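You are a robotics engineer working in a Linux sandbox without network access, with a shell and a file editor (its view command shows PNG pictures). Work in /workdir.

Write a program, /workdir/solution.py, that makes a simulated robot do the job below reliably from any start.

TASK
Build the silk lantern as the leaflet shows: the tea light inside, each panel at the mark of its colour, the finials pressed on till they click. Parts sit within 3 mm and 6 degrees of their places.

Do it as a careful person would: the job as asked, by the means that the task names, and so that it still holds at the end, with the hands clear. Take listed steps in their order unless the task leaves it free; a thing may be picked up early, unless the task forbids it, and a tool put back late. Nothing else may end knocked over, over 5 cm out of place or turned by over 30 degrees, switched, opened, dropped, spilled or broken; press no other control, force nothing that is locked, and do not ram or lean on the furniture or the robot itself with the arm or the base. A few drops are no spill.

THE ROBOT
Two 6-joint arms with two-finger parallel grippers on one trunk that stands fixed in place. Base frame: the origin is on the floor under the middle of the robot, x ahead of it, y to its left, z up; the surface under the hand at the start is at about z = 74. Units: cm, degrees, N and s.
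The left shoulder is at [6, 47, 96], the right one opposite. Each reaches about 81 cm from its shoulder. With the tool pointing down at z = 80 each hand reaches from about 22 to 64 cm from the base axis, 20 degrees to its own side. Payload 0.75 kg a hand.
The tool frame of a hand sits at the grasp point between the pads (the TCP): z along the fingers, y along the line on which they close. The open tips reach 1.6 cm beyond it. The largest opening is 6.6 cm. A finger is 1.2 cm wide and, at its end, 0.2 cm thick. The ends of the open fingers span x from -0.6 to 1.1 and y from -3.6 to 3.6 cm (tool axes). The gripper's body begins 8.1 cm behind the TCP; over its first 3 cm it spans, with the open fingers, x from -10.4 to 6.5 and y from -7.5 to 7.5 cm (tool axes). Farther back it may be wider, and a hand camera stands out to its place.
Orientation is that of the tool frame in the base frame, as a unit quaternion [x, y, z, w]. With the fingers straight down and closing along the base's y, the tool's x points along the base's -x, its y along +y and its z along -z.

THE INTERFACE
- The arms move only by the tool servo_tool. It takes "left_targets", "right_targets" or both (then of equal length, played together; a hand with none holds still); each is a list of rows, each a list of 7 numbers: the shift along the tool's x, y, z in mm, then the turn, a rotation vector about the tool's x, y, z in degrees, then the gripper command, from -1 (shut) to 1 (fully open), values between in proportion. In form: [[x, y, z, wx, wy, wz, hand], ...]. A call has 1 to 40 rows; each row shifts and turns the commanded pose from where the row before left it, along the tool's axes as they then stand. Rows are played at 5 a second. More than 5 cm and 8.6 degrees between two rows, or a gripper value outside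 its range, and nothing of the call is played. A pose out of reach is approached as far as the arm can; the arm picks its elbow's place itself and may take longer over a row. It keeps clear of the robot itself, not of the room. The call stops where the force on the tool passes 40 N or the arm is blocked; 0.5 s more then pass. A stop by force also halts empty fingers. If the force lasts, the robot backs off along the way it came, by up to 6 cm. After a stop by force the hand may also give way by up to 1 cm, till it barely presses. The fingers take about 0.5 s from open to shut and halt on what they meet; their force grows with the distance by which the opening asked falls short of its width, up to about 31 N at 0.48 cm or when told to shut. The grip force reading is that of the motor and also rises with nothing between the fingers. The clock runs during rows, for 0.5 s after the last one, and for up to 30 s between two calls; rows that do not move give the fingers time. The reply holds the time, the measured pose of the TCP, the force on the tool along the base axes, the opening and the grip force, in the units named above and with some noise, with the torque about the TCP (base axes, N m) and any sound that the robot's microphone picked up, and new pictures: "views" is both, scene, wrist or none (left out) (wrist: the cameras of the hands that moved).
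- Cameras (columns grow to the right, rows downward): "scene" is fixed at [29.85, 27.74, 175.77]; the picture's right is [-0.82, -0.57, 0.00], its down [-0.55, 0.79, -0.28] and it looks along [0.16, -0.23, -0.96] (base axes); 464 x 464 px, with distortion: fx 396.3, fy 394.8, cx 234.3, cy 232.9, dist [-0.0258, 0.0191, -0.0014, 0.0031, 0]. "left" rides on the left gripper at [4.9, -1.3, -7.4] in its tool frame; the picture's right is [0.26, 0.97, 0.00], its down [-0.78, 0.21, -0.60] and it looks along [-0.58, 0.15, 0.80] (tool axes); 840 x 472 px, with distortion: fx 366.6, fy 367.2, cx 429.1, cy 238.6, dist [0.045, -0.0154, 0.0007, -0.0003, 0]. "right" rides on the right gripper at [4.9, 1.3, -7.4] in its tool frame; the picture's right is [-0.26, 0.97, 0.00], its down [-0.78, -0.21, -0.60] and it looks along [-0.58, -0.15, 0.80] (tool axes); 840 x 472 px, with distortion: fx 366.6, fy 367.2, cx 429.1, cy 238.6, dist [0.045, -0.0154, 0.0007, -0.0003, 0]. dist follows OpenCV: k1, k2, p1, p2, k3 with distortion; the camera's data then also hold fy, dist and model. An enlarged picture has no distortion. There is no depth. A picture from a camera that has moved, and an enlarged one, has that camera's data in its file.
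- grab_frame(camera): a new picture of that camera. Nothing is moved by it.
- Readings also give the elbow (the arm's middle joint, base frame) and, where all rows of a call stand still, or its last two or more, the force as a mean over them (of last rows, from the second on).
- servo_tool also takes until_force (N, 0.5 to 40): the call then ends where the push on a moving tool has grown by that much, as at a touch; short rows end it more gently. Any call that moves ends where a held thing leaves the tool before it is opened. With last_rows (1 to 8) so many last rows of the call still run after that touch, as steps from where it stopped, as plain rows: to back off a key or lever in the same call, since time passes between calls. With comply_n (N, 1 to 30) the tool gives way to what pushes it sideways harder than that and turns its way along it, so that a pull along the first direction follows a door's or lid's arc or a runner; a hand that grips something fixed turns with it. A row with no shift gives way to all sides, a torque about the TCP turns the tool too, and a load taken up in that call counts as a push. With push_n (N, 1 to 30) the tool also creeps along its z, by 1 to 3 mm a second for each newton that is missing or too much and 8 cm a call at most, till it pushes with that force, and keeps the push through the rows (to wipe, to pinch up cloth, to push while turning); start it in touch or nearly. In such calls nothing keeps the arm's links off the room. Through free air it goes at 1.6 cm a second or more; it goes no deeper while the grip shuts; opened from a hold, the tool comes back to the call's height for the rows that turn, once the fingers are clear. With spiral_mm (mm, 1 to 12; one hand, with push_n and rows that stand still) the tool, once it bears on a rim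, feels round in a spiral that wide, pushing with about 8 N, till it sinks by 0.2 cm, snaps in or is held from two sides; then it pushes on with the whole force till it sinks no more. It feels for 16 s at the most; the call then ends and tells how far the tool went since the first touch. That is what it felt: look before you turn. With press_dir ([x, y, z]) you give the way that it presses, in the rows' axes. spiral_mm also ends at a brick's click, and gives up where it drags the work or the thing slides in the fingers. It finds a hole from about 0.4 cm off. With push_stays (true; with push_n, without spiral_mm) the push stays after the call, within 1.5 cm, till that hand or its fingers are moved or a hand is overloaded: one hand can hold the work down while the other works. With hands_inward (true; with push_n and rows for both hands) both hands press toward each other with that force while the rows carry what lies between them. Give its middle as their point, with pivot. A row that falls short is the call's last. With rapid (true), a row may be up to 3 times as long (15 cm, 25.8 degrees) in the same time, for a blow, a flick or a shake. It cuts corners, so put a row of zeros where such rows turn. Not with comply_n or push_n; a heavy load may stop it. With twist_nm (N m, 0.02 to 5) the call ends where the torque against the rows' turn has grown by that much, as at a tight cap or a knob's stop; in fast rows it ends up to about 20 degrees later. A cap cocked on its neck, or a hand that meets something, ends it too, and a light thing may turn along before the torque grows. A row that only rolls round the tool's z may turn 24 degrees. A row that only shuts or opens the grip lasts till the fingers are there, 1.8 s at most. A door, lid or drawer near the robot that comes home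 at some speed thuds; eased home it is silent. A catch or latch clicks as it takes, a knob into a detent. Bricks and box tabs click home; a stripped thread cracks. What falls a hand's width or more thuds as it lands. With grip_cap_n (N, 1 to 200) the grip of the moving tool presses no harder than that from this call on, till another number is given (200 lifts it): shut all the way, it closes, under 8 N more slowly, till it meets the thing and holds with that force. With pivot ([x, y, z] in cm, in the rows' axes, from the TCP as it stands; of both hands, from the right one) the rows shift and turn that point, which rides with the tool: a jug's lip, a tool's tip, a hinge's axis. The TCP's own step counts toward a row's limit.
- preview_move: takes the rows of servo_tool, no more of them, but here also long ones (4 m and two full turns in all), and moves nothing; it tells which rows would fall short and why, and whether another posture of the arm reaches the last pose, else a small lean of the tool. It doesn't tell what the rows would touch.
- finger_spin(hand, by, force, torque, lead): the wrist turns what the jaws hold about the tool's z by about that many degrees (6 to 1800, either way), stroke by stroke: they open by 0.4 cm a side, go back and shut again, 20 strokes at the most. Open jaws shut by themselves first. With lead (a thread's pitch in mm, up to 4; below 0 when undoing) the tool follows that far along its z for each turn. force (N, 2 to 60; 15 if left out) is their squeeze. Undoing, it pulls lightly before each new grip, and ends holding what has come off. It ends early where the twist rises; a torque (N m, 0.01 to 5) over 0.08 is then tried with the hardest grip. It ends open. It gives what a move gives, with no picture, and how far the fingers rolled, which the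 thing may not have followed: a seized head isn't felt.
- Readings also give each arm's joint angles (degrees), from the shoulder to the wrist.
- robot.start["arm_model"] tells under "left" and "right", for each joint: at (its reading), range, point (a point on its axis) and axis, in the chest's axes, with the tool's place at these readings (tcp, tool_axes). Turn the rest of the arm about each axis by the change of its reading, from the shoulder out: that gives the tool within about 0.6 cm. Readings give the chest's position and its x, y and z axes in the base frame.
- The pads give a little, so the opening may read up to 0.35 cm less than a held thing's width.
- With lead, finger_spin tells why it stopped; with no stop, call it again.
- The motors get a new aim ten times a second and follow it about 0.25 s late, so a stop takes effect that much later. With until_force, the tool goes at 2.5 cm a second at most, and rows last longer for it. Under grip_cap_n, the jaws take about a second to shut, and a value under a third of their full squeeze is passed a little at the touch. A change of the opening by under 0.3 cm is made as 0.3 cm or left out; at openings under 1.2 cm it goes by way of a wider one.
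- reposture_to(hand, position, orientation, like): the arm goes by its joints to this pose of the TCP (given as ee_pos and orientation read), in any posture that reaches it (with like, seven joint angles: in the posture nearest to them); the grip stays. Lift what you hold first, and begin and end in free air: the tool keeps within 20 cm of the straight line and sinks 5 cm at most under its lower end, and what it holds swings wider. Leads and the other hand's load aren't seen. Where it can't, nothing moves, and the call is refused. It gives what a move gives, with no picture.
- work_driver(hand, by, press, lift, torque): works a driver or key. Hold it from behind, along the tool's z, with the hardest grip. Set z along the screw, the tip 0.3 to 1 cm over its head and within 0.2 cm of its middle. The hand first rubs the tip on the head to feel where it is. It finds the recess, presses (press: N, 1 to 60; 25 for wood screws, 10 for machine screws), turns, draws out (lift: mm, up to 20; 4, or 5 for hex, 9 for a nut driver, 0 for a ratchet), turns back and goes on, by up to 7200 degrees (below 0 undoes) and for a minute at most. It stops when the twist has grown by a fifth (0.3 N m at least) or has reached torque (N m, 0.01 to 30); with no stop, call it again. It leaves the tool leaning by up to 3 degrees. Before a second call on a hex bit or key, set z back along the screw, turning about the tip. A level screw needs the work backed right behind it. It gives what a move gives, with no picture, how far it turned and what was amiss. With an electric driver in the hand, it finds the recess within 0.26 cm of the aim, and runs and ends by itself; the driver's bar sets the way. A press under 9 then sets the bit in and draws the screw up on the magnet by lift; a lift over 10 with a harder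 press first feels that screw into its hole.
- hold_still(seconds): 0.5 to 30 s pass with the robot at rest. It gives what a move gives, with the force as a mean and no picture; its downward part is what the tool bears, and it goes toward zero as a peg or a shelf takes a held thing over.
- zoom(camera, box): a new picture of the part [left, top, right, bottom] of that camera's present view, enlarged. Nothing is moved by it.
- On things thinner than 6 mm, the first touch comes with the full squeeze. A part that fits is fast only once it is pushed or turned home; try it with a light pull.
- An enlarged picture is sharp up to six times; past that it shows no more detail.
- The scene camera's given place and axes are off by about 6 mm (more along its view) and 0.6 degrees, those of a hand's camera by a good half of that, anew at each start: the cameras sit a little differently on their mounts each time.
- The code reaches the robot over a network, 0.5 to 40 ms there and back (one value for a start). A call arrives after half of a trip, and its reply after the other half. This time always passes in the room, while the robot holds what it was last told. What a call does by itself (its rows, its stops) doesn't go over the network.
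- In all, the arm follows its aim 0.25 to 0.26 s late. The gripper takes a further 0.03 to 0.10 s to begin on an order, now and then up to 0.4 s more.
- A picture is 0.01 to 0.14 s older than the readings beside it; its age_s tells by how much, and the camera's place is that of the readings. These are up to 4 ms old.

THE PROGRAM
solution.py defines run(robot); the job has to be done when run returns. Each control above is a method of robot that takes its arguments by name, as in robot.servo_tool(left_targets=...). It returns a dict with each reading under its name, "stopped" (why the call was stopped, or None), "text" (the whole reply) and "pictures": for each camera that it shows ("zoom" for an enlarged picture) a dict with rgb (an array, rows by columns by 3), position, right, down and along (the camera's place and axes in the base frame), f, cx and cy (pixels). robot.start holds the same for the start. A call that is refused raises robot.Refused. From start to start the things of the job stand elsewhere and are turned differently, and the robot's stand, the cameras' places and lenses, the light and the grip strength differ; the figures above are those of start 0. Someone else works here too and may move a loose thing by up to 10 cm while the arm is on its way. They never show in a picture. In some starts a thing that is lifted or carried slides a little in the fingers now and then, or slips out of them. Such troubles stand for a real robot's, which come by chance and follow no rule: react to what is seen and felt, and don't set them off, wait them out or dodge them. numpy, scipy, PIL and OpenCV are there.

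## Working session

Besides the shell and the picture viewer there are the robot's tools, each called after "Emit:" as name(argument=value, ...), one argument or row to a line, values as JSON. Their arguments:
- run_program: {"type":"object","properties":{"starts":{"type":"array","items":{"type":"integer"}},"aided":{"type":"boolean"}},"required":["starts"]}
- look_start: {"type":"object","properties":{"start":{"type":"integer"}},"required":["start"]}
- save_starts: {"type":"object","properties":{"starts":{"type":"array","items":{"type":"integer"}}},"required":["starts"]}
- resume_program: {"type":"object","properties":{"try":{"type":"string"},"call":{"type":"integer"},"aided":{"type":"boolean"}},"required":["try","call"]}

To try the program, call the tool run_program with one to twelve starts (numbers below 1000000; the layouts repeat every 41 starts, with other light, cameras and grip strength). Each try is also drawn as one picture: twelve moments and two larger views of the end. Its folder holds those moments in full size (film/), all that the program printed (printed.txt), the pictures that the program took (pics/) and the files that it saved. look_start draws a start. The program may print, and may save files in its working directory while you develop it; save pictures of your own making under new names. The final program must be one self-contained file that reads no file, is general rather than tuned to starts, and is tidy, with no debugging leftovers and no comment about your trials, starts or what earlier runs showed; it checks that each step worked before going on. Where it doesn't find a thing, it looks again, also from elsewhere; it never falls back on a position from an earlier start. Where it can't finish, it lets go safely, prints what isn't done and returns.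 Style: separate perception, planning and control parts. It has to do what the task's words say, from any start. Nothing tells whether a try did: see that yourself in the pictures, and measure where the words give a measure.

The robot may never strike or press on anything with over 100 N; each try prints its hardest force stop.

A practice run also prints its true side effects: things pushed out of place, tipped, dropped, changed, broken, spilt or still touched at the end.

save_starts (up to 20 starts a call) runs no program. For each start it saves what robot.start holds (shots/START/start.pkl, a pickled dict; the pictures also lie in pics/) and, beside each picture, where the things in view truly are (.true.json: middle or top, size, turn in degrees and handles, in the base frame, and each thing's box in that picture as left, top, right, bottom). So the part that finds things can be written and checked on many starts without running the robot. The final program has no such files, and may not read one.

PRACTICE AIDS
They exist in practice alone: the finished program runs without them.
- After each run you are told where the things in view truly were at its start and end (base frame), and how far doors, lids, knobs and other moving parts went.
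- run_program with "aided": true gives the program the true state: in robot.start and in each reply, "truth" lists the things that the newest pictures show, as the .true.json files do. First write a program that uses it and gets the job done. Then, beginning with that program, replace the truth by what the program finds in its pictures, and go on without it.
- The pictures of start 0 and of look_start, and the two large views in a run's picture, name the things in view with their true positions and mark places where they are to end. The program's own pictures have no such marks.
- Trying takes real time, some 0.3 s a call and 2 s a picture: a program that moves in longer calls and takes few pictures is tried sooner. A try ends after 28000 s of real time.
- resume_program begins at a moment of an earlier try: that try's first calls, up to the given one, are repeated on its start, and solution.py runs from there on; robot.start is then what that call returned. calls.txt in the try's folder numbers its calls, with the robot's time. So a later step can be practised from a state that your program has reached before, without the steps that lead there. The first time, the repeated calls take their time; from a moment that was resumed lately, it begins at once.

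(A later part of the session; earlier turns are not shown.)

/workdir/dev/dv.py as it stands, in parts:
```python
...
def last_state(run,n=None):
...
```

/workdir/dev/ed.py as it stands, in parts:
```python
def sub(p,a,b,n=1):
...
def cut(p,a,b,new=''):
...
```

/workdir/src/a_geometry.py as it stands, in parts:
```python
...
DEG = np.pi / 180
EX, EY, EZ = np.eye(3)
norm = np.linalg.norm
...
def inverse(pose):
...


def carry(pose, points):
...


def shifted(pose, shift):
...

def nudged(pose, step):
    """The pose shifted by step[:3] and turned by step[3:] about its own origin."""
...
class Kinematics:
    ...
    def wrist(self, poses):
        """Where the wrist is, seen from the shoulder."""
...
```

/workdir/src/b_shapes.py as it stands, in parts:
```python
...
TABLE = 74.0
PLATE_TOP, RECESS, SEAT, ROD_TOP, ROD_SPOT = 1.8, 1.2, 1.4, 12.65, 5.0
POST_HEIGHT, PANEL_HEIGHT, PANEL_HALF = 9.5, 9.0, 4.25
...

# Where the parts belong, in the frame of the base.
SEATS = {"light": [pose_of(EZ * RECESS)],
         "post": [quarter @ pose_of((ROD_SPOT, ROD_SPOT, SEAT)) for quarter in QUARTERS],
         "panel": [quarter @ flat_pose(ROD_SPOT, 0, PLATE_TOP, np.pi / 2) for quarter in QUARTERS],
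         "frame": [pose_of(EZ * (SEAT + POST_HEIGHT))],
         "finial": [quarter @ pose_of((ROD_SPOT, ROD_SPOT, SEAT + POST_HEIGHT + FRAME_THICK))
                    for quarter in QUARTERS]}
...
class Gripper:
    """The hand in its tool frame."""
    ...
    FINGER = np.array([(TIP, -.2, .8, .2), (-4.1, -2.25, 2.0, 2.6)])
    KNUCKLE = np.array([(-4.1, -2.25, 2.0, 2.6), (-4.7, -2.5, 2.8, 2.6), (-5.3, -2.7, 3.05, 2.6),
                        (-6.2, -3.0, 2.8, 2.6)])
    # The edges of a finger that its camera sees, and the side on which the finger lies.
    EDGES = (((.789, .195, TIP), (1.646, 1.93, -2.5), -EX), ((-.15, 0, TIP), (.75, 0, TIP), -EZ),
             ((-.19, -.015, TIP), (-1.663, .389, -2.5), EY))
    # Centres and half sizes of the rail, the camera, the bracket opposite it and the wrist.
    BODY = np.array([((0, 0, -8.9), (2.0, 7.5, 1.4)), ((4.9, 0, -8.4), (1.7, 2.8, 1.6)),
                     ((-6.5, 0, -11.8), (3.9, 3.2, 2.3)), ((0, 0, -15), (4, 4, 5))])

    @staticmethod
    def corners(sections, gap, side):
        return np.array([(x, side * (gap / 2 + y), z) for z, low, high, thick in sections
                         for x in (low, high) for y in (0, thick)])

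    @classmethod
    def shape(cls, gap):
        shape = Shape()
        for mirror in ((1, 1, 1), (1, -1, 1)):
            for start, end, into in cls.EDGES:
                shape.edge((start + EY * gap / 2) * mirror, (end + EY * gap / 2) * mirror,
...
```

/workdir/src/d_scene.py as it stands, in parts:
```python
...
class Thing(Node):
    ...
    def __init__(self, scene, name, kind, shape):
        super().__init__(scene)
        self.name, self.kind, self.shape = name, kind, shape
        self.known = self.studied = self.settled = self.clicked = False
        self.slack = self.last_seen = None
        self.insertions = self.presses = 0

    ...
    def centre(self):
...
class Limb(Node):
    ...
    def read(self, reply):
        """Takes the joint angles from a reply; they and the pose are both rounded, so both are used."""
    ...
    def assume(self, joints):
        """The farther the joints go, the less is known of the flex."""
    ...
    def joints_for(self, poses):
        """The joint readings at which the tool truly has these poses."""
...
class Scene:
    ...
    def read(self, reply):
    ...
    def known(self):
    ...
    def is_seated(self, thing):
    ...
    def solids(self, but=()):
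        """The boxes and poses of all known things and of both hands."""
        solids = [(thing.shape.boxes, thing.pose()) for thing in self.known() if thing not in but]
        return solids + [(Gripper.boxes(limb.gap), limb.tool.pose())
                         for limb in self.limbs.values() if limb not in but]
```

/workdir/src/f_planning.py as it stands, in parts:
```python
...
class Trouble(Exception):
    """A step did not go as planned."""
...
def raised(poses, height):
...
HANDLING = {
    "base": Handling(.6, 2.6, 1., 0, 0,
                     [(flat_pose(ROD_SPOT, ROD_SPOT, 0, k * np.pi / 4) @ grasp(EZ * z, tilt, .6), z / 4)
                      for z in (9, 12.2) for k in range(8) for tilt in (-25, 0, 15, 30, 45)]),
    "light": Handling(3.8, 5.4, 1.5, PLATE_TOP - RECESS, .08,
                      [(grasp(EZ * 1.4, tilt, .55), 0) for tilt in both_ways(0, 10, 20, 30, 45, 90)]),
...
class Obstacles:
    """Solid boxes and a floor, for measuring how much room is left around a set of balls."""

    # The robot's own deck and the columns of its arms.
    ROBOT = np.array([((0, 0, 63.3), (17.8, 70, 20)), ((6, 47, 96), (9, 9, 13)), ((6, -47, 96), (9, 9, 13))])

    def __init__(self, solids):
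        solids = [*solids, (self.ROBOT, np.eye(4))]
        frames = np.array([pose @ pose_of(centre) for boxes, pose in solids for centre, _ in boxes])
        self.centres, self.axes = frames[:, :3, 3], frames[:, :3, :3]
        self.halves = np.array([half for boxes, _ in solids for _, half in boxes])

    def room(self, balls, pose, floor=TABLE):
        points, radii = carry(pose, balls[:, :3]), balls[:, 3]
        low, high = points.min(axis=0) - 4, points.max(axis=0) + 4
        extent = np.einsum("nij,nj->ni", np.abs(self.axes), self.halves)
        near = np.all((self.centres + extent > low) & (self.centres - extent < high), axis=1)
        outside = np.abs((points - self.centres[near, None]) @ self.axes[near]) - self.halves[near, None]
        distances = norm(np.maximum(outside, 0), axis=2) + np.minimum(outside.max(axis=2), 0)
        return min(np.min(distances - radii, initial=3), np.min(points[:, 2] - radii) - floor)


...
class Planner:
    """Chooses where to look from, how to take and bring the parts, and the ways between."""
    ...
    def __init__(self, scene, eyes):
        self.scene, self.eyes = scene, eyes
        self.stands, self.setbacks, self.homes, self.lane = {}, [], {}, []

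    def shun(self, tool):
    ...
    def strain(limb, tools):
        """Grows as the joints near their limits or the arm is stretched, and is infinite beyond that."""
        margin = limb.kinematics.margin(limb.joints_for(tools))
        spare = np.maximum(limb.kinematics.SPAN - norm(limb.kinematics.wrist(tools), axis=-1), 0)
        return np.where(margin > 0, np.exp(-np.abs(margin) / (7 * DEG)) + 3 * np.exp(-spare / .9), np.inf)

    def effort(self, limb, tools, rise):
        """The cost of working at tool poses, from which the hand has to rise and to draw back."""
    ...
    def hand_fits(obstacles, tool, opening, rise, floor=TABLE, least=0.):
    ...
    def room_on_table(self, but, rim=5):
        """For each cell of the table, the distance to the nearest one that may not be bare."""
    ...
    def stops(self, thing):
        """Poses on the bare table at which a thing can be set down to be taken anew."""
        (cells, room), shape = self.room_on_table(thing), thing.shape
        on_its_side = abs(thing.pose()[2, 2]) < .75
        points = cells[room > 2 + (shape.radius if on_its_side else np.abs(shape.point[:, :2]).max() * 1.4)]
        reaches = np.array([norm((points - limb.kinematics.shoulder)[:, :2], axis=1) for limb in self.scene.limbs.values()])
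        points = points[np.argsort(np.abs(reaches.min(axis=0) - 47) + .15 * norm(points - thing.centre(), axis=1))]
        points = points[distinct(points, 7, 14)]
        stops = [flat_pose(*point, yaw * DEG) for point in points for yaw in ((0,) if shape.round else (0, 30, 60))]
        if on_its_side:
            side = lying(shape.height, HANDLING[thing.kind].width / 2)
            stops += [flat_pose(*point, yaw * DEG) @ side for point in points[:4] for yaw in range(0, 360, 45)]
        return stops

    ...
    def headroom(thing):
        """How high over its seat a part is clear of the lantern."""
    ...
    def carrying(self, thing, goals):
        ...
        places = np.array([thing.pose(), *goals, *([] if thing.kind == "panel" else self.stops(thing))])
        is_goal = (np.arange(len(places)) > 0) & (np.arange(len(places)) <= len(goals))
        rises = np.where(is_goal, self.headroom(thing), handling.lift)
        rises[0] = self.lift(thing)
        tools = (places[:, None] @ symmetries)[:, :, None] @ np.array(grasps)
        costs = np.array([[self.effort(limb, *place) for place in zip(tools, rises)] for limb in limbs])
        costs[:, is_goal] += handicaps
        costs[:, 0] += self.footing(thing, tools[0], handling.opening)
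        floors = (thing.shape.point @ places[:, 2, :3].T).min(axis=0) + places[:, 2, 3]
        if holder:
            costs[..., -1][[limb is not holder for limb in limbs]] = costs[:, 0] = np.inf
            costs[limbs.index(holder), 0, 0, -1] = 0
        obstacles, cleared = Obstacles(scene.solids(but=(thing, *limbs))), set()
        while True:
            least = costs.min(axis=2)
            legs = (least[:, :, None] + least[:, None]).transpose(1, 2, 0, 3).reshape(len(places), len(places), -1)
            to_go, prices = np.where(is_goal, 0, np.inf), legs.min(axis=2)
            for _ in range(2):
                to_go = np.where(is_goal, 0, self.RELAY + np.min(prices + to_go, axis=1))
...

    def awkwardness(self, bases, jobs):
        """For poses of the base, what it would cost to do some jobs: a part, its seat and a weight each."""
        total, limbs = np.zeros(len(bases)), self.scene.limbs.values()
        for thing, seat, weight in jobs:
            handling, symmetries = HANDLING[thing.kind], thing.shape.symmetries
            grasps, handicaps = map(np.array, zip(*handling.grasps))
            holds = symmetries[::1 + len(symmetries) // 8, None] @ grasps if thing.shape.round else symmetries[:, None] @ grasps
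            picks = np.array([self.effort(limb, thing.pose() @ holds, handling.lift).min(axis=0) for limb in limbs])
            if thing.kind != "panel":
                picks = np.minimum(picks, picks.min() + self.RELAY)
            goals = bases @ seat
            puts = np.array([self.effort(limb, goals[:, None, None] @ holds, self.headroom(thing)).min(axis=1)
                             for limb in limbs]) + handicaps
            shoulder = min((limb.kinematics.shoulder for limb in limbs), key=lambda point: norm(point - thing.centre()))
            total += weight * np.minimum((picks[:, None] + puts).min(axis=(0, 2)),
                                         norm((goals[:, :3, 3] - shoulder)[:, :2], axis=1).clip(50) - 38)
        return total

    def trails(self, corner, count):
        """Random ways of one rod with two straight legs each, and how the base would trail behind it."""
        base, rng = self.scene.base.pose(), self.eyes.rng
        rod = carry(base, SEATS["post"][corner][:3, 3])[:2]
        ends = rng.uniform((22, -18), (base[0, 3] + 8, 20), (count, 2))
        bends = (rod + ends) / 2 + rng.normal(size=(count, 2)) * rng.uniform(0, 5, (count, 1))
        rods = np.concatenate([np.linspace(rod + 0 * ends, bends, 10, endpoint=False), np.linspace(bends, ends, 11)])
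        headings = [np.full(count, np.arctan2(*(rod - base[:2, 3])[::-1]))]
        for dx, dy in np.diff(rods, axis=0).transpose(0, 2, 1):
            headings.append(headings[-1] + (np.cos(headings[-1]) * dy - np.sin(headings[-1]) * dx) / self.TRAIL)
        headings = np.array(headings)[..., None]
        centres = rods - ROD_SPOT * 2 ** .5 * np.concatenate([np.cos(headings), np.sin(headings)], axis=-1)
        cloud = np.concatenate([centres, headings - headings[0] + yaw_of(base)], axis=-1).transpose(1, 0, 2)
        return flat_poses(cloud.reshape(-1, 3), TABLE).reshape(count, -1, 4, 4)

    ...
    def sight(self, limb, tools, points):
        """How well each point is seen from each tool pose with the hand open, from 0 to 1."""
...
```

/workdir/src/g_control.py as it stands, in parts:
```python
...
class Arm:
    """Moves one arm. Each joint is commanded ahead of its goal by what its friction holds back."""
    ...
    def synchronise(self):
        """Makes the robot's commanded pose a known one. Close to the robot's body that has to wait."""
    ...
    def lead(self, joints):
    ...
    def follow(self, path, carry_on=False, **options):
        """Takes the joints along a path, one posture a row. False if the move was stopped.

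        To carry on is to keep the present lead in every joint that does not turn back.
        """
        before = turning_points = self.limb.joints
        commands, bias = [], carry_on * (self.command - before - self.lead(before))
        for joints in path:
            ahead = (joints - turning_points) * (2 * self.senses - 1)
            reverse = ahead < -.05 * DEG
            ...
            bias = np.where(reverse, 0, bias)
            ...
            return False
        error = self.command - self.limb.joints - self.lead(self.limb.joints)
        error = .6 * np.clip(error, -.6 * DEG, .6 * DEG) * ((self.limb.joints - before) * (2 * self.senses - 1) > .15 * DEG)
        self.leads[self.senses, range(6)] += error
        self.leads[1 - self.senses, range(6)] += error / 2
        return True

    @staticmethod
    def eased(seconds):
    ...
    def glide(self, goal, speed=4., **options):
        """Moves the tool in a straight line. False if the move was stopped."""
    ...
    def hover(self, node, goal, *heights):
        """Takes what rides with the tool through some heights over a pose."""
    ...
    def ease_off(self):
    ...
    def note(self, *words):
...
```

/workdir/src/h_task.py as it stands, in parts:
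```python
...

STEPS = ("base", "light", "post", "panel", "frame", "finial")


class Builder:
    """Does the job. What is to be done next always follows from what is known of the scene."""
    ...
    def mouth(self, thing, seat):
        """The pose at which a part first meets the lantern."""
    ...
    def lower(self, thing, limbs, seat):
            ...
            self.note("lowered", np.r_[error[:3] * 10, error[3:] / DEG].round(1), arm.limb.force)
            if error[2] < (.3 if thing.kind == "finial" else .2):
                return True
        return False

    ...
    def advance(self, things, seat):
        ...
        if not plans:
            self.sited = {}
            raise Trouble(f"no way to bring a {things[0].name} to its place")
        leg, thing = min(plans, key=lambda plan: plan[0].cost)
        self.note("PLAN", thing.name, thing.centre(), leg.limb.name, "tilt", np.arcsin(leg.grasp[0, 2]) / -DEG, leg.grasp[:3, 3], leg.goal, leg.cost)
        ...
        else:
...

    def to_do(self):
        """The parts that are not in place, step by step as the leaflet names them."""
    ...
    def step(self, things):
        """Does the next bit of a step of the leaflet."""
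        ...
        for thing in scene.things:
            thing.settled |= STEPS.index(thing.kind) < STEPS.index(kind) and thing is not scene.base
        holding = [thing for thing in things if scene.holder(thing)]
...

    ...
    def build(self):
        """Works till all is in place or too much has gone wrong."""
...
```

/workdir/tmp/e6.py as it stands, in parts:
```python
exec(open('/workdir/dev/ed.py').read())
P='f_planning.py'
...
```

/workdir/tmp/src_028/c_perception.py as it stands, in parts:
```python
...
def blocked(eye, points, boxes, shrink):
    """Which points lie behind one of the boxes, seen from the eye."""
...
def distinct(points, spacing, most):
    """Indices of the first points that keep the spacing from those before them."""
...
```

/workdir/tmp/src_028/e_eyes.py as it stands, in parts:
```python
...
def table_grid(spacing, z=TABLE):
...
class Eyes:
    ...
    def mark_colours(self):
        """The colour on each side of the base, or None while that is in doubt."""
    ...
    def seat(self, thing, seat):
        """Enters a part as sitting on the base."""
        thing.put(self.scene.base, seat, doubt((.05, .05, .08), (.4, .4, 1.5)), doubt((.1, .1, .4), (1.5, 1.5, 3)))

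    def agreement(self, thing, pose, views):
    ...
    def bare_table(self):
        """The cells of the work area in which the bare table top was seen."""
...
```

View /workdir/tmp/a.png

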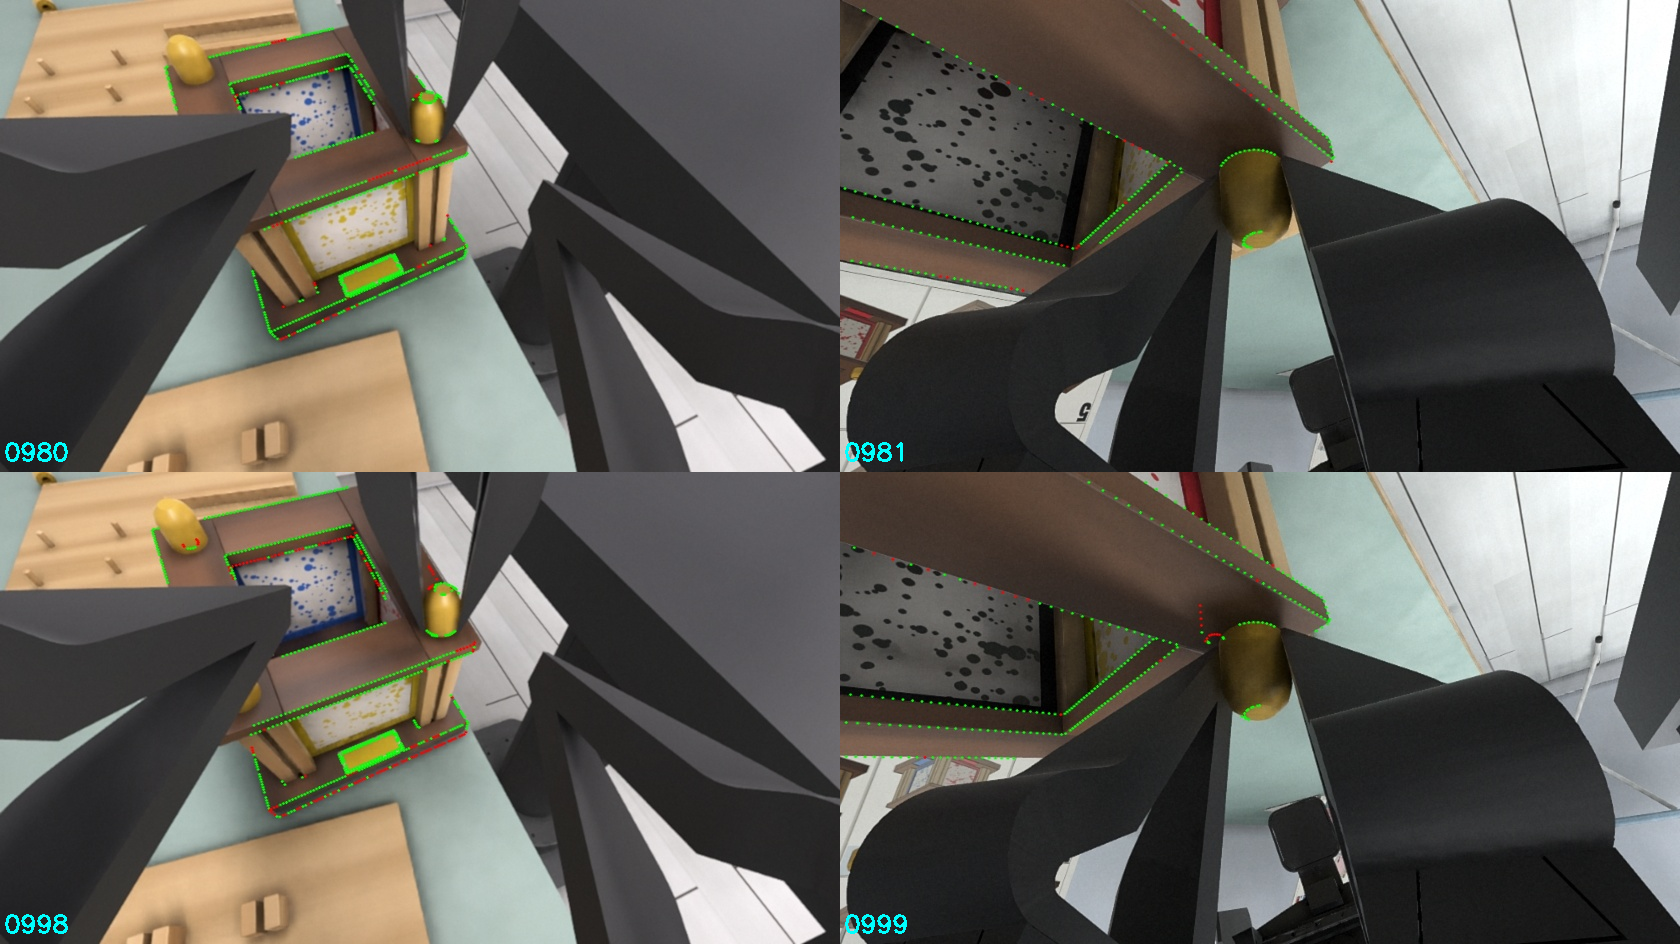

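```bash
cd /workdir && rm -rf tmp/src_030 && cp -r src tmp/src_030 && cat dev/ed.py && cat > tmp/e1.py <<'E'
exec(open('/workdir/dev/ed.py').read())
# ---- scene: settled parts count at their seats
sub('src/d_scene.py','''        self.slack = self.last_seen = None
''','''        self.slack = self.last_seen = self.seat = None
''')
sub('src/d_scene.py','''        """The boxes and poses of all known things and of both hands."""
        solids = [(thing.shape.boxes, thing.pose()) for thing in self.known() if thing not in but]
''','''        """The boxes and poses of all known things and of both hands. A settled part is taken to be on its seat."""
        solids = [(thing.shape.boxes, self.base.pose() @ thing.seat if thing.settled else thing.pose())
                  for thing in self.known() if thing not in but]
''')
sub('src/e_eyes.py','''        """Enters a part as sitting on the base."""
''','''        """Enters a part as sitting on the base."""
        thing.seat = seat
''')
# ---- control: lost command
sub('src/g_control.py','''        error = self.command - self.limb.joints - self.lead(self.limb.joints)
        error = .6''','''        error = self.command - self.limb.joints - self.lead(self.limb.joints)
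        if np.abs(error - bias).max() > 1.2 * DEG:
            self.note("LAG", error / DEG, bias / DEG, self.limb.force)
        if np.abs(error - bias).max() > 3.5 * DEG:
            self.synchronise()
            return False
        error = .6''')
# ---- planning
sub('src/f_planning.py','''    ROBOT = np.array([((0, 0, 63.3), (17.8, 70, 20)), ((6, 47, 96), (9, 9, 13)), ((6, -47, 96), (9, 9, 13))])
''','''    DECK_EDGE = np.array([17.8, 83.3])
    ROBOT = np.array([((0, 0, DECK_EDGE[1] - 20), (DECK_EDGE[0], 70, 20)),
                      ((6, 47, 96), (9, 9, 13)), ((6, -47, 96), (9, 9, 13))])
''')
sub('src/f_planning.py','''        """Grows as the joints near their limits or the arm is stretched, and is infinite beyond that."""
        margin = limb.kinematics.margin(limb.joints_for(tools))
        spare = np.maximum(limb.kinematics.SPAN - norm(limb.kinematics.wrist(tools), axis=-1), 0)
        return np.where(margin > 0, np.exp(-np.abs(margin) / (7 * DEG)) + 3 * np.exp(-spare / .9), np.inf)
''','''        """Grows as the joints near their limits, the arm is stretched or the hand nears the robot's deck."""
        margin = limb.kinematics.margin(limb.joints_for(tools))
        spare = np.maximum(limb.kinematics.SPAN - norm(limb.kinematics.wrist(tools), axis=-1), 0)
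        beyond = np.maximum(tools[..., ::2, :] @ Gripper.BACK.T - Obstacles.DECK_EDGE[:, None], 0)
        off_deck = norm(beyond, axis=-2).min(axis=-1)
        return np.where((margin > 0) & (off_deck > 3),
                        np.exp(-np.abs(margin) / (7 * DEG)) + 3 * np.exp(-spare / .9) + np.exp(3 - off_deck), np.inf)
''')
sub('src/b_shapes.py','''                     ((-6.5, 0, -11.8), (3.9, 3.2, 2.3)), ((0, 0, -15), (4, 4, 5))])
''','''                     ((-6.5, 0, -11.8), (3.9, 3.2, 2.3)), ((0, 0, -15), (4, 4, 5))])
    # The corners that come lowest when the hand leans back.
    BACK = np.array([(x, y, z, 1) for x, z in ((-10.4, -9.5), (-10.4, -11.8), (-10.4, -14.1), (6.6, -6.8), (6.6, -10))
                     for y in (-3.2, 3.2)])
''')
sub('src/f_planning.py','''        floors = (thing.shape.point @ places[:, 2, :3].T).min(axis=0) + places[:, 2, 3]
''','''        floors = (thing.shape.point @ places[:, 2, :3].T).min(axis=0) + places[:, 2, 3]
        floors[floors > TABLE + SEAT + POST_HEIGHT / 2] = TABLE
''')
sub('src/f_planning.py','''        points = points[np.argsort(np.abs(reaches.min(axis=0) - 47) + .15 * norm(points - thing.centre(), axis=1))]
        points = points[distinct(points, 7, 14)]
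''','''        near = points[np.argsort(np.abs(reaches.min(axis=0) - 47) + .15 * norm(points - thing.centre(), axis=1))]
        shared = points[np.argsort(reaches.max(axis=0))]
        points = np.vstack([near[distinct(near, 7, 12)], shared[distinct(shared, 4, 6)]])
''')
cut('src/f_planning.py','    def awkwardness(self','    def trails(self','''    def blocked_holds(self, thing, holds):
        """Infinite for each hold at which the hand would meet the lantern as it stands in this part's step."""
        if thing.kind not in self.blocked:
            scene, seat = self.scene, SEATS[thing.kind][0]
            shapes = {each.kind: each.shape for each in scene.things}
            solids = [(shapes[kind].boxes, each) for kind in STEPS[1:STEPS.index(thing.kind) + 1]
                      for each in SEATS[kind] if each is not seat]
            lantern = Obstacles([(boxes, raised(shifted(pose, 60 * EX), TABLE))
                                 for boxes, pose in [(scene.base.shape.boxes, np.eye(4)), *solids]])
            self.blocked[thing.kind] = np.where(
                [[self.hand_fits(lantern, tool, HANDLING[thing.kind].opening, self.headroom(thing)) for tool in tools]
                 for tools in raised(shifted(seat, 60 * EX), TABLE) @ holds], 0, np.inf)
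        return self.blocked[thing.kind]

    def awkwardness(self, bases, jobs):
        """For poses of the base, what it would cost to do some jobs: a part, its seat and a weight each."""
        total, limbs = np.zeros(len(bases)), self.scene.limbs.values()
        for thing, seat, weight in jobs:
            handling, symmetries = HANDLING[thing.kind], thing.shape.symmetries
            grasps, handicaps = map(np.array, zip(*handling.grasps))
            holds = symmetries[::2 if thing.shape.round else 1, None] @ grasps
            picks = np.array([self.effort(limb, thing.pose() @ holds, handling.lift).min(axis=0) for limb in limbs])
            if thing.kind != "panel":
                picks = np.minimum(picks, picks.min(axis=1, keepdims=True) + self.RELAY)
            if thing.kind not in ("panel", "frame"):
                picks = np.minimum(picks, picks.min() + 1.5 * self.RELAY)
            goals, extras = bases @ seat, self.blocked_holds(thing, holds) + handicaps
            puts = np.array([np.min(self.effort(limb, goals[:, None, None] @ holds, self.headroom(thing)) + extras, axis=1)
                             for limb in limbs])
            shoulder = min((limb.kinematics.shoulder for limb in limbs), key=lambda point: norm(point - thing.centre()))
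            total += weight * np.minimum((picks[:, None] + puts).min(axis=(0, 2)),
                                         norm((goals[:, :3, 3] - shoulder)[:, :2], axis=1).clip(50) - 35)
        for site in self.bad_sites:
            total += 20 * np.exp(-(norm((bases - site)[:, :2, 3], axis=1) / 3) ** 2)
        return total

''')
sub('src/f_planning.py','''        self.stands, self.setbacks, self.homes, self.lane = {}, [], {}, []
''','''        self.stands, self.blocked, self.setbacks, self.bad_sites, self.homes, self.lane = {}, {}, [], [], {}, []
''')
sub('src/h_task.py','''STEPS = ("base", "light", "post", "panel", "frame", "finial")


''','')
sub('src/b_shapes.py','''# Where the parts belong, in the frame of the base.
''','''# The order of the leaflet, and where the parts belong in the frame of the base.
STEPS = ("base", "light", "post", "panel", "frame", "finial")
''')
sub('src/h_task.py','''            self.sited = {}
            raise Trouble(f"no way''','''            self.sited = {}
            self.planner.bad_sites.append(scene.base.pose())
            raise Trouble(f"no way''')
sub('src/h_task.py','''            if error[2] < (.3 if thing.kind == "finial" else .2):
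                return True
        return False''','''            if error[2] < (.55 if thing.kind == "finial" else .2):
                return True
            arm.ease_off()
        return False''')
E
python tmp/e1.py; grep -n "def distinct" -A14 src/c_perception.py
```

```text
def sub(p,a,b,n=1):
    s=open('/workdir/src/'+p).read()
    assert s.count(a)>=1,(p,a)
    assert n==0 or s.count(a)==n,(p,a,s.count(a))
    open('/workdir/src/'+p,'w').write(s.replace(a,b))
def cut(p,a,b,new=''):
    s=open('/workdir/src/'+p).read();i=s.index(a);j=s.index(b,i) if b else len(s)
    open('/workdir/src/'+p,'w').write(s[:i]+new+s[j:])
294:def distinct(points, spacing, most):
295-    """Indices of the first points that keep the spacing from those before them."""
296-    free, chosen = np.ones(len(points), bool), []
297-    while free.any() and len(chosen) < most:
298-        chosen.append(free.argmax())
299-        free &= norm(points - points[chosen[-1]], axis=1) > spacing
300-    return chosenTraceback (most recent call last):
  File "/workdir/tmp/e1.py", line 3, in <module>
    sub('src/d_scene.py','''        self.slack = self.last_seen = None
    ~~~^^^^^^^^^^^^^^^^^^^^^^^^^^^^^^^^^^^^^^^^^^^^^^^^^^^^^^^^^^^^^^^
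    ''','''        self.slack = self.last_seen = self.seat = None
    ^^^^^^^^^^^^^^^^^^^^^^^^^^^^^^^^^^^^^^^^^^^^^^^^^^^^^^^^^^^^^
    ''')
    ^^^^
  File "<string>", line 2, in sub
FileNotFoundError: [Errno 2] No such file or directory: '/workdir/src/src/d_scene.py'
```

```bash
cd /workdir && sed -i "s#'src/#'#g" tmp/e1.py && cat >> tmp/e1.py <<'E'
sub('h_task.py','''< STEPS.index(kind) and thing is not scene.base''','''< STEPS.index(kind) and scene.is_seated(thing)''')
E
python tmp/e1.py && cat > dev/plansim.py <<'E'
"""Offline run of the planner: exact motion, perfect sight. usage: plansim.py run[:seed] ..."""
exec(open('/workdir/dev/dv.py').read())
import glob,traceback
def first_state(run):
    b=last_state(run,0);fresh=Planner(b.scene,b.eyes)
    for k,v in vars(fresh).items():
        if not hasattr(b.planner,k):setattr(b.planner,k,v)
    for t in b.scene.things:
        if not hasattr(t,'seat'):t.seat=None
        if not hasattr(t,'presses'):t.presses=0;t.clicked=False
    if not hasattr(b,'rack_moves'):b.rack_moves=0
    b.scene.clicked=False
    return b
LOG=[]
def follow(s,path,carry_on=False,**o):
    s.limb.assume(np.array(path[-1]));s.command=s.limb.joints;return True
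def play(s,commands,**o):
    s.limb.assume(np.array(commands[-1]));s.command=s.limb.joints;return {'stopped':None}
def grip(s,opening,**o):s.limb.gap=opening or getattr(s,'width',0)
Arm.follow,Arm.play,Arm.grip=follow,play,grip;Arm.synchronise=lambda s:None
Arm.reach=lambda s,goal:s.glide(goal);Arm.stroke=lambda s,d,**o:0
def press(s,*a):s.scene.clicked=RNG.random()<.6
Arm.press=press
Builder.look=lambda s,*a:None;Builder.search=lambda s,*a:None;Builder.inspect=lambda s:None
def study(s,t):t.studied=True
Builder.study=study
seize=Builder.seize
def seize2(s,thing,leg):
    s.arms[leg.limb].width=HANDLING[thing.kind].width;seize(s,thing,leg);s.arms[leg.limb].width=0
Builder.seize=seize2
def insert(s,thing,limbs,seat,by_feel):
    arm=s.arms[limbs[-1]];s.scene.clicked=False;arm.hover(thing,s.mouth(thing,seat),1.3);arm.glide(s.scene.base.pose()@seat@inverse(thing.local))
    if thing.kind=='finial':arm.press()
    if len(limbs)<2 and thing.kind!='light':LOG.append('unwatched')
    return True
Builder.insert=insert
def footprint(b,pose,half=7.4):
    p=carry(inverse(pose),table_grid(b.eyes.CELL));return (np.abs(p[...,:2]).max(-1)<half)
slide=Builder.slide_base
def slide2(s,leg,moves):
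    free(s);slide(s,leg,moves);base=s.scene.base
    base.local=nudged(base.local,RNG.normal(size=6)*(.4,.4,0,0,0,4*DEG))
Builder.slide_base=slide2
def free(b):b.bare|=footprint(b,b.scene.base.pose(),9)&b.table
def note(s,*w):
    if w[0]=='PLAN':LOG.append('%s%s%+.0f:%.0f%s'%(w[1].split()[-1][:3],w[3][0].upper(),w[5],w[8],'' if w[7] is not None else '*'))
    elif w[0]=='slide':LOG.append('SLIDE(%.0f,%.0f,%.0f)'%(*w[2],w[3]))
    elif w[0]=='DRAW':LOG.append('DRAW')
    elif w[0]=='TROUBLE':LOG.append('!!'+str(w[1]))
Builder.note=note
def simulate(run,seed):
    global RNG;RNG=np.random.default_rng(seed);b=first_state(run);sc=b.scene;LOG.clear()
    if not all(t.known for t in sc.things):return print(run,'not all known')
    b.bare=b.eyes.bare_table();b.eyes.bare_table=lambda:b.bare.copy()
    pts=np.argwhere(cv2.erode(b.bare,np.ones((3,3),np.uint8)))[:,::-1].astype(np.int32);b.table=np.zeros_like(b.bare);cv2.fillConvexPoly(b.table,cv2.convexHull(pts),1);b.table=b.table>0
    b.eyes.marks=np.eye(4)[RNG.permutation(4)]*9 if seed or not b.eyes.mark_colours() else b.eyes.marks
    if seed:
        room=b.planner.room_on_table(sc.base)[1];off=~b.table
        for _ in range(300):
            a=RNG.uniform(0,6.28);p=nudged(sc.base.pose(),np.r_[RNG.uniform(4,10)*np.array([np.cos(a),np.sin(a)]),0,0,0,0]);f=footprint(b,p)
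            if ((room>0)|off)[f].all() and off[f].mean()<.35:free(b);sc.base.local=p;break
    start=sc.base.centre();t=time.time()
    try:b.build()
    except Exception:LOG.append(traceback.format_exc())
    print('OK  ' if not b.to_do() else 'FAIL',run,int(run.split('start')[-1])%41,seed,'base %.0f,%.0f'%tuple(start[:2]),'%.0fs'%(time.time()-t),' '.join(LOG),flush=True)
    return b
print_=print
def print(*a,**k):
    if not str(a[0]).startswith('Trouble'):print_(*a,**k)
if __name__=='__main__':
    for a in sys.argv[1:]:
        run,_,seeds=a.partition(':')
        for seed in (seeds or '0').split(','):simulate(run,int(seed))
E
export OMP_NUM_THREADS=1 OPENBLAS_NUM_THREADS=1; (python dev/plansim.py 030_start5050 030_start5076 030_start5080 > tmp/o1.txt 2>&1 &  python dev/plansim.py 030_start5070 030_start5081 030_start5077 > tmp/o2.txt 2>&1; wait); cat tmp/o1.txt tmp/o2.txt
```

```text
FAIL 030_start5050 7 0 base 45,0 7s SLIDE(38,2,-86) ligL-0:2 Traceback (most recent call last):
  File "/workdir/dev/plansim.py", line 63, in simulate
    try:b.build()
        ~~~~~~~^^
  File "/workdir/src/h_task.py", line 485, in build
    self.step(self.to_do()[0])
    ~~~~~~~~~^^^^^^^^^^^^^^^^^
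  File "/workdir/src/h_task.py", line 463, in step
    return self.advance(things, self.seats(things)[0])
           ~~~~~~~~~~~~^^^^^^^^^^^^^^^^^^^^^^^^^^^^^^^
  File "/workdir/src/h_task.py", line 421, in advance
    self.put_in(thing, leg.limb, inverse(scene.base.pose()) @ leg.target)
    ~~~~~~~~~~~^^^^^^^^^^^^^^^^^^^^^^^^^^^^^^^^^^^^^^^^^^^^^^^^^^^^^^^^^^
  File "/workdir/src/h_task.py", line 382, in put_in
    self.note("RESULT", self.scene.clicked, thing.name, np.array(self.scene.offset(thing, seat)) / (.1, .1, DEG), [(t["centre"], t["yaw"], t["tilt"]) for t in truth_of(thing.name) if norm(t["centre"][:2] - thing.centre()[:2]) < 3][:1])
                                                                                                                                                               ~~~~~~~~^^^^^^^^^^^^
  File "<string>", line 76, in truth_of
AttributeError: 'NoneType' object has no attribute 'last'

FAIL 030_start5076 33 0 base 48,-3 7s SLIDE(37,-2,0) ligL-0:1 Traceback (most recent call last):
  File "/workdir/dev/plansim.py", line 63, in simulate
    try:b.build()
        ~~~~~~~^^
  File "/workdir/src/h_task.py", line 485, in build
    self.step(self.to_do()[0])
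    ~~~~~~~~~^^^^^^^^^^^^^^^^^
  File "/workdir/src/h_task.py", line 463, in step
    return self.advance(things, self.seats(things)[0])
           ~~~~~~~~~~~~^^^^^^^^^^^^^^^^^^^^^^^^^^^^^^^
  File "/workdir/src/h_task.py", line 421, in advance
    self.put_in(thing, leg.limb, inverse(scene.base.pose()) @ leg.target)
    ~~~~~~~~~~~^^^^^^^^^^^^^^^^^^^^^^^^^^^^^^^^^^^^^^^^^^^^^^^^^^^^^^^^^^
  File "/workdir/src/h_task.py", line 382, in put_in
    self.note("RESULT", self.scene.clicked, thing.name, np.array(self.scene.offset(thing, seat)) / (.1, .1, DEG), [(t["centre"], t["yaw"], t["tilt"]) for t in truth_of(thing.name) if norm(t["centre"][:2] - thing.centre()[:2]) < 3][:1])
                                                                                                                                                               ~~~~~~~~^^^^^^^^^^^^
  File "<string>", line 76, in truth_of
AttributeError: 'NoneType' object has no attribute 'last'

FAIL 030_start5080 37 0 base 58,-5 12s SLIDE(44,-4,9) !!no way to bring a tea light to its place SLIDE(43,-8,-3) ligL-0:9* ligR-20:5* ligR-0:0 Traceback (most recent call last):
  File "/workdir/dev/plansim.py", line 63, in simulate
    try:b.build()
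        ~~~~~~~^^
  File "/workdir/src/h_task.py", line 485, in build
    self.step(self.to_do()[0])
    ~~~~~~~~~^^^^^^^^^^^^^^^^^
  File "/workdir/src/h_task.py", line 463, in step
    return self.advance(things, self.seats(things)[0])
           ~~~~~~~~~~~~^^^^^^^^^^^^^^^^^^^^^^^^^^^^^^^
  File "/workdir/src/h_task.py", line 421, in advance
    self.put_in(thing, leg.limb, inverse(scene.base.pose()) @ leg.target)
    ~~~~~~~~~~~^^^^^^^^^^^^^^^^^^^^^^^^^^^^^^^^^^^^^^^^^^^^^^^^^^^^^^^^^^
  File "/workdir/src/h_task.py", line 382, in put_in
    self.note("RESULT", self.scene.clicked, thing.name, np.array(self.scene.offset(thing, seat)) / (.1, .1, DEG), [(t["centre"], t["yaw"], t["tilt"]) for t in truth_of(thing.name) if norm(t["centre"][:2] - thing.centre()[:2]) < 3][:1])
                                                                                                                                                               ~~~~~~~~^^^^^^^^^^^^
  File "<string>", line 76, in truth_of
AttributeError: 'NoneType' object has no attribute 'last'

FAIL 030_start5070 27 0 base 54,10 11s SLIDE(39,8,-105) ligL-0:1 Traceback (most recent call last):
  File "/workdir/dev/plansim.py", line 63, in simulate
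    try:b.build()
        ~~~~~~~^^
  File "/workdir/src/h_task.py", line 485, in build
    self.step(self.to_do()[0])
    ~~~~~~~~~^^^^^^^^^^^^^^^^^
  File "/workdir/src/h_task.py", line 463, in step
    return self.advance(things, self.seats(things)[0])
           ~~~~~~~~~~~~^^^^^^^^^^^^^^^^^^^^^^^^^^^^^^^
  File "/workdir/src/h_task.py", line 421, in advance
    self.put_in(thing, leg.limb, inverse(scene.base.pose()) @ leg.target)
    ~~~~~~~~~~~^^^^^^^^^^^^^^^^^^^^^^^^^^^^^^^^^^^^^^^^^^^^^^^^^^^^^^^^^^
  File "/workdir/src/h_task.py", line 382, in put_in
    self.note("RESULT", self.scene.clicked, thing.name, np.array(self.scene.offset(thing, seat)) / (.1, .1, DEG), [(t["centre"], t["yaw"], t["tilt"]) for t in truth_of(thing.name) if norm(t["centre"][:2] - thing.centre()[:2]) < 3][:1])
                                                                                                                                                               ~~~~~~~~^^^^^^^^^^^^
  File "<string>", line 76, in truth_of
AttributeError: 'NoneType' object has no attribute 'last'

FAIL 030_start5081 38 0 base 55,13 11s SLIDE(40,10,72) ligL-0:0 Traceback (most recent call last):
  File "/workdir/dev/plansim.py", line 63, in simulate
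    try:b.build()
        ~~~~~~~^^
  File "/workdir/src/h_task.py", line 485, in build
    self.step(self.to_do()[0])
    ~~~~~~~~~^^^^^^^^^^^^^^^^^
  File "/workdir/src/h_task.py", line 463, in step
    return self.advance(things, self.seats(things)[0])
           ~~~~~~~~~~~~^^^^^^^^^^^^^^^^^^^^^^^^^^^^^^^
  File "/workdir/src/h_task.py", line 421, in advance
    self.put_in(thing, leg.limb, inverse(scene.base.pose()) @ leg.target)
    ~~~~~~~~~~~^^^^^^^^^^^^^^^^^^^^^^^^^^^^^^^^^^^^^^^^^^^^^^^^^^^^^^^^^^
  File "/workdir/src/h_task.py", line 382, in put_in
    self.note("RESULT", self.scene.clicked, thing.name, np.array(self.scene.offset(thing, seat)) / (.1, .1, DEG), [(t["centre"], t["yaw"], t["tilt"]) for t in truth_of(thing.name) if norm(t["centre"][:2] - thing.centre()[:2]) < 3][:1])
                                                                                                                                                               ~~~~~~~~^^^^^^^^^^^^
  File "<string>", line 76, in truth_of
AttributeError: 'NoneType' object has no attribute 'last'

FAIL 030_start5077 34 0 base 45,2 14s SLIDE(39,1,172) ligL-0:1 Traceback (most recent call last):
  File "/workdir/dev/plansim.py", line 63, in simulate
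    try:b.build()
        ~~~~~~~^^
  File "/workdir/src/h_task.py", line 485, in build
    self.step(self.to_do()[0])
    ~~~~~~~~~^^^^^^^^^^^^^^^^^
  File "/workdir/src/h_task.py", line 463, in step
    return self.advance(things, self.seats(things)[0])
           ~~~~~~~~~~~~^^^^^^^^^^^^^^^^^^^^^^^^^^^^^^^
  File "/workdir/src/h_task.py", line 421, in advance
    self.put_in(thing, leg.limb, inverse(scene.base.pose()) @ leg.target)
    ~~~~~~~~~~~^^^^^^^^^^^^^^^^^^^^^^^^^^^^^^^^^^^^^^^^^^^^^^^^^^^^^^^^^^
  File "/workdir/src/h_task.py", line 382, in put_in
    self.note("RESULT", self.scene.clicked, thing.name, np.array(self.scene.offset(thing, seat)) / (.1, .1, DEG), [(t["centre"], t["yaw"], t["tilt"]) for t in truth_of(thing.name) if norm(t["centre"][:2] - thing.centre()[:2]) < 3][:1])
                                                                                                                                                               ~~~~~~~~^^^^^^^^^^^^
  File "<string>", line 76, in truth_of
AttributeError: 'NoneType' object has no attribute 'last'
```

```bash
cd /workdir && sed -i 's/^LOG=\[\]/LOG=[];truth_of=lambda n:[]/' dev/plansim.py && cat > dev/ps.sh <<'E'
#!/bin/bash
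# ps.sh args... : splits the arguments over two processes
cd /workdir; export OMP_NUM_THREADS=1 OPENBLAS_NUM_THREADS=1
printf '%s\n' "$@" | xargs -P 2 -n 1 python dev/plansim.py 2>&1
E
time bash dev/ps.sh 030_start5050 030_start5076 030_start5080 030_start5070 030_start5081 030_start5077 | cut -c1-700
```

```text
OK   030_start5050 7 0 base 45,0 23s SLIDE(38,2,-86) ligL-0:2 SLIDE(38,-1,-94) posR+30:3 posR+15:1 posR-8:1 posR+15:1 panL+20:2 panL-0:0 panL+30:4 panL+30:5 fraR-0:0 finR-20:3 finR-10:3 finR-10:3 finR-10:3
OK   030_start5076 33 0 base 48,-3 26s SLIDE(37,-2,0) ligL-0:1 posR+30:3 posR+8:0 posR+15:1 posR+8:1 DRAW SLIDE(39,2,-10) panL+20:2 panL+20:2 panL-0:0 DRAW panL-0:0 fraR-0:0 finR-32:2 finR-20:1 finR-10:3 finR-45:4
OK   030_start5070 27 0 base 54,10 35s SLIDE(39,8,-105) ligL-0:1 posR+8:5* posL-8:0 posR+38:5 posR+22:2 posR+38:6 panL-0:0 panL-0:0 panL-0:1 panL-0:0 fraR-20:2 finR-45:5 !!the finial has not clicked finR-32:3 !!the finial has not clicked finR-20:3 finR-10:3
OK   030_start5080 37 0 base 58,-5 44s SLIDE(44,-4,9) !!no way to bring a tea light to its place SLIDE(43,-8,-3) ligL-0:9* ligR-20:5* ligR-0:0 posR+22:2 posR-8:0 posR-15:1 posR+22:1 DRAW SLIDE(44,-0,12) !!no way to bring a blue panel to its place SLIDE(48,-1,4) SLIDE(46,0,-3) panL+40:7 panL+40:5 panL+20:1 DRAW panL+20:1 SLIDE(50,-7,10) fraR-0:0 finR-32:2 finR-20:1 unwatched !!the finial has not clicked finR-20:2 finR-32:2 unwatched
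OK   030_start5081 38 0 base 55,13 37s SLIDE(40,10,72) ligL-0:0 posR+15:5* posL-8:0 posR+30:6* posL-0:0 posR+30:3 posR+46:8 panL-0:0 panL-0:0 panL-0:0 panL+20:2 fraR-20:5 finR-0:5* finL-10:1 unwatched !!the finial has not clicked finR-45:5 !!the finial has not clicked finR-20:1 finR-20:1
OK   030_start5077 34 0 base 45,2 40s SLIDE(39,1,172) ligL-0:1 SLIDE(38,-1,177) posR+30:3 posR+15:1 posR-8:1 posR+15:1 DRAW panL-0:0 panL+30:3 panL-0:0 DRAW panL+20:2 fraR-0:0 finR-32:2 finR-10:3 finR-10:3 finR-10:3
real	1m49.696s
user	3m22.561s
sys	0m2.134s
```

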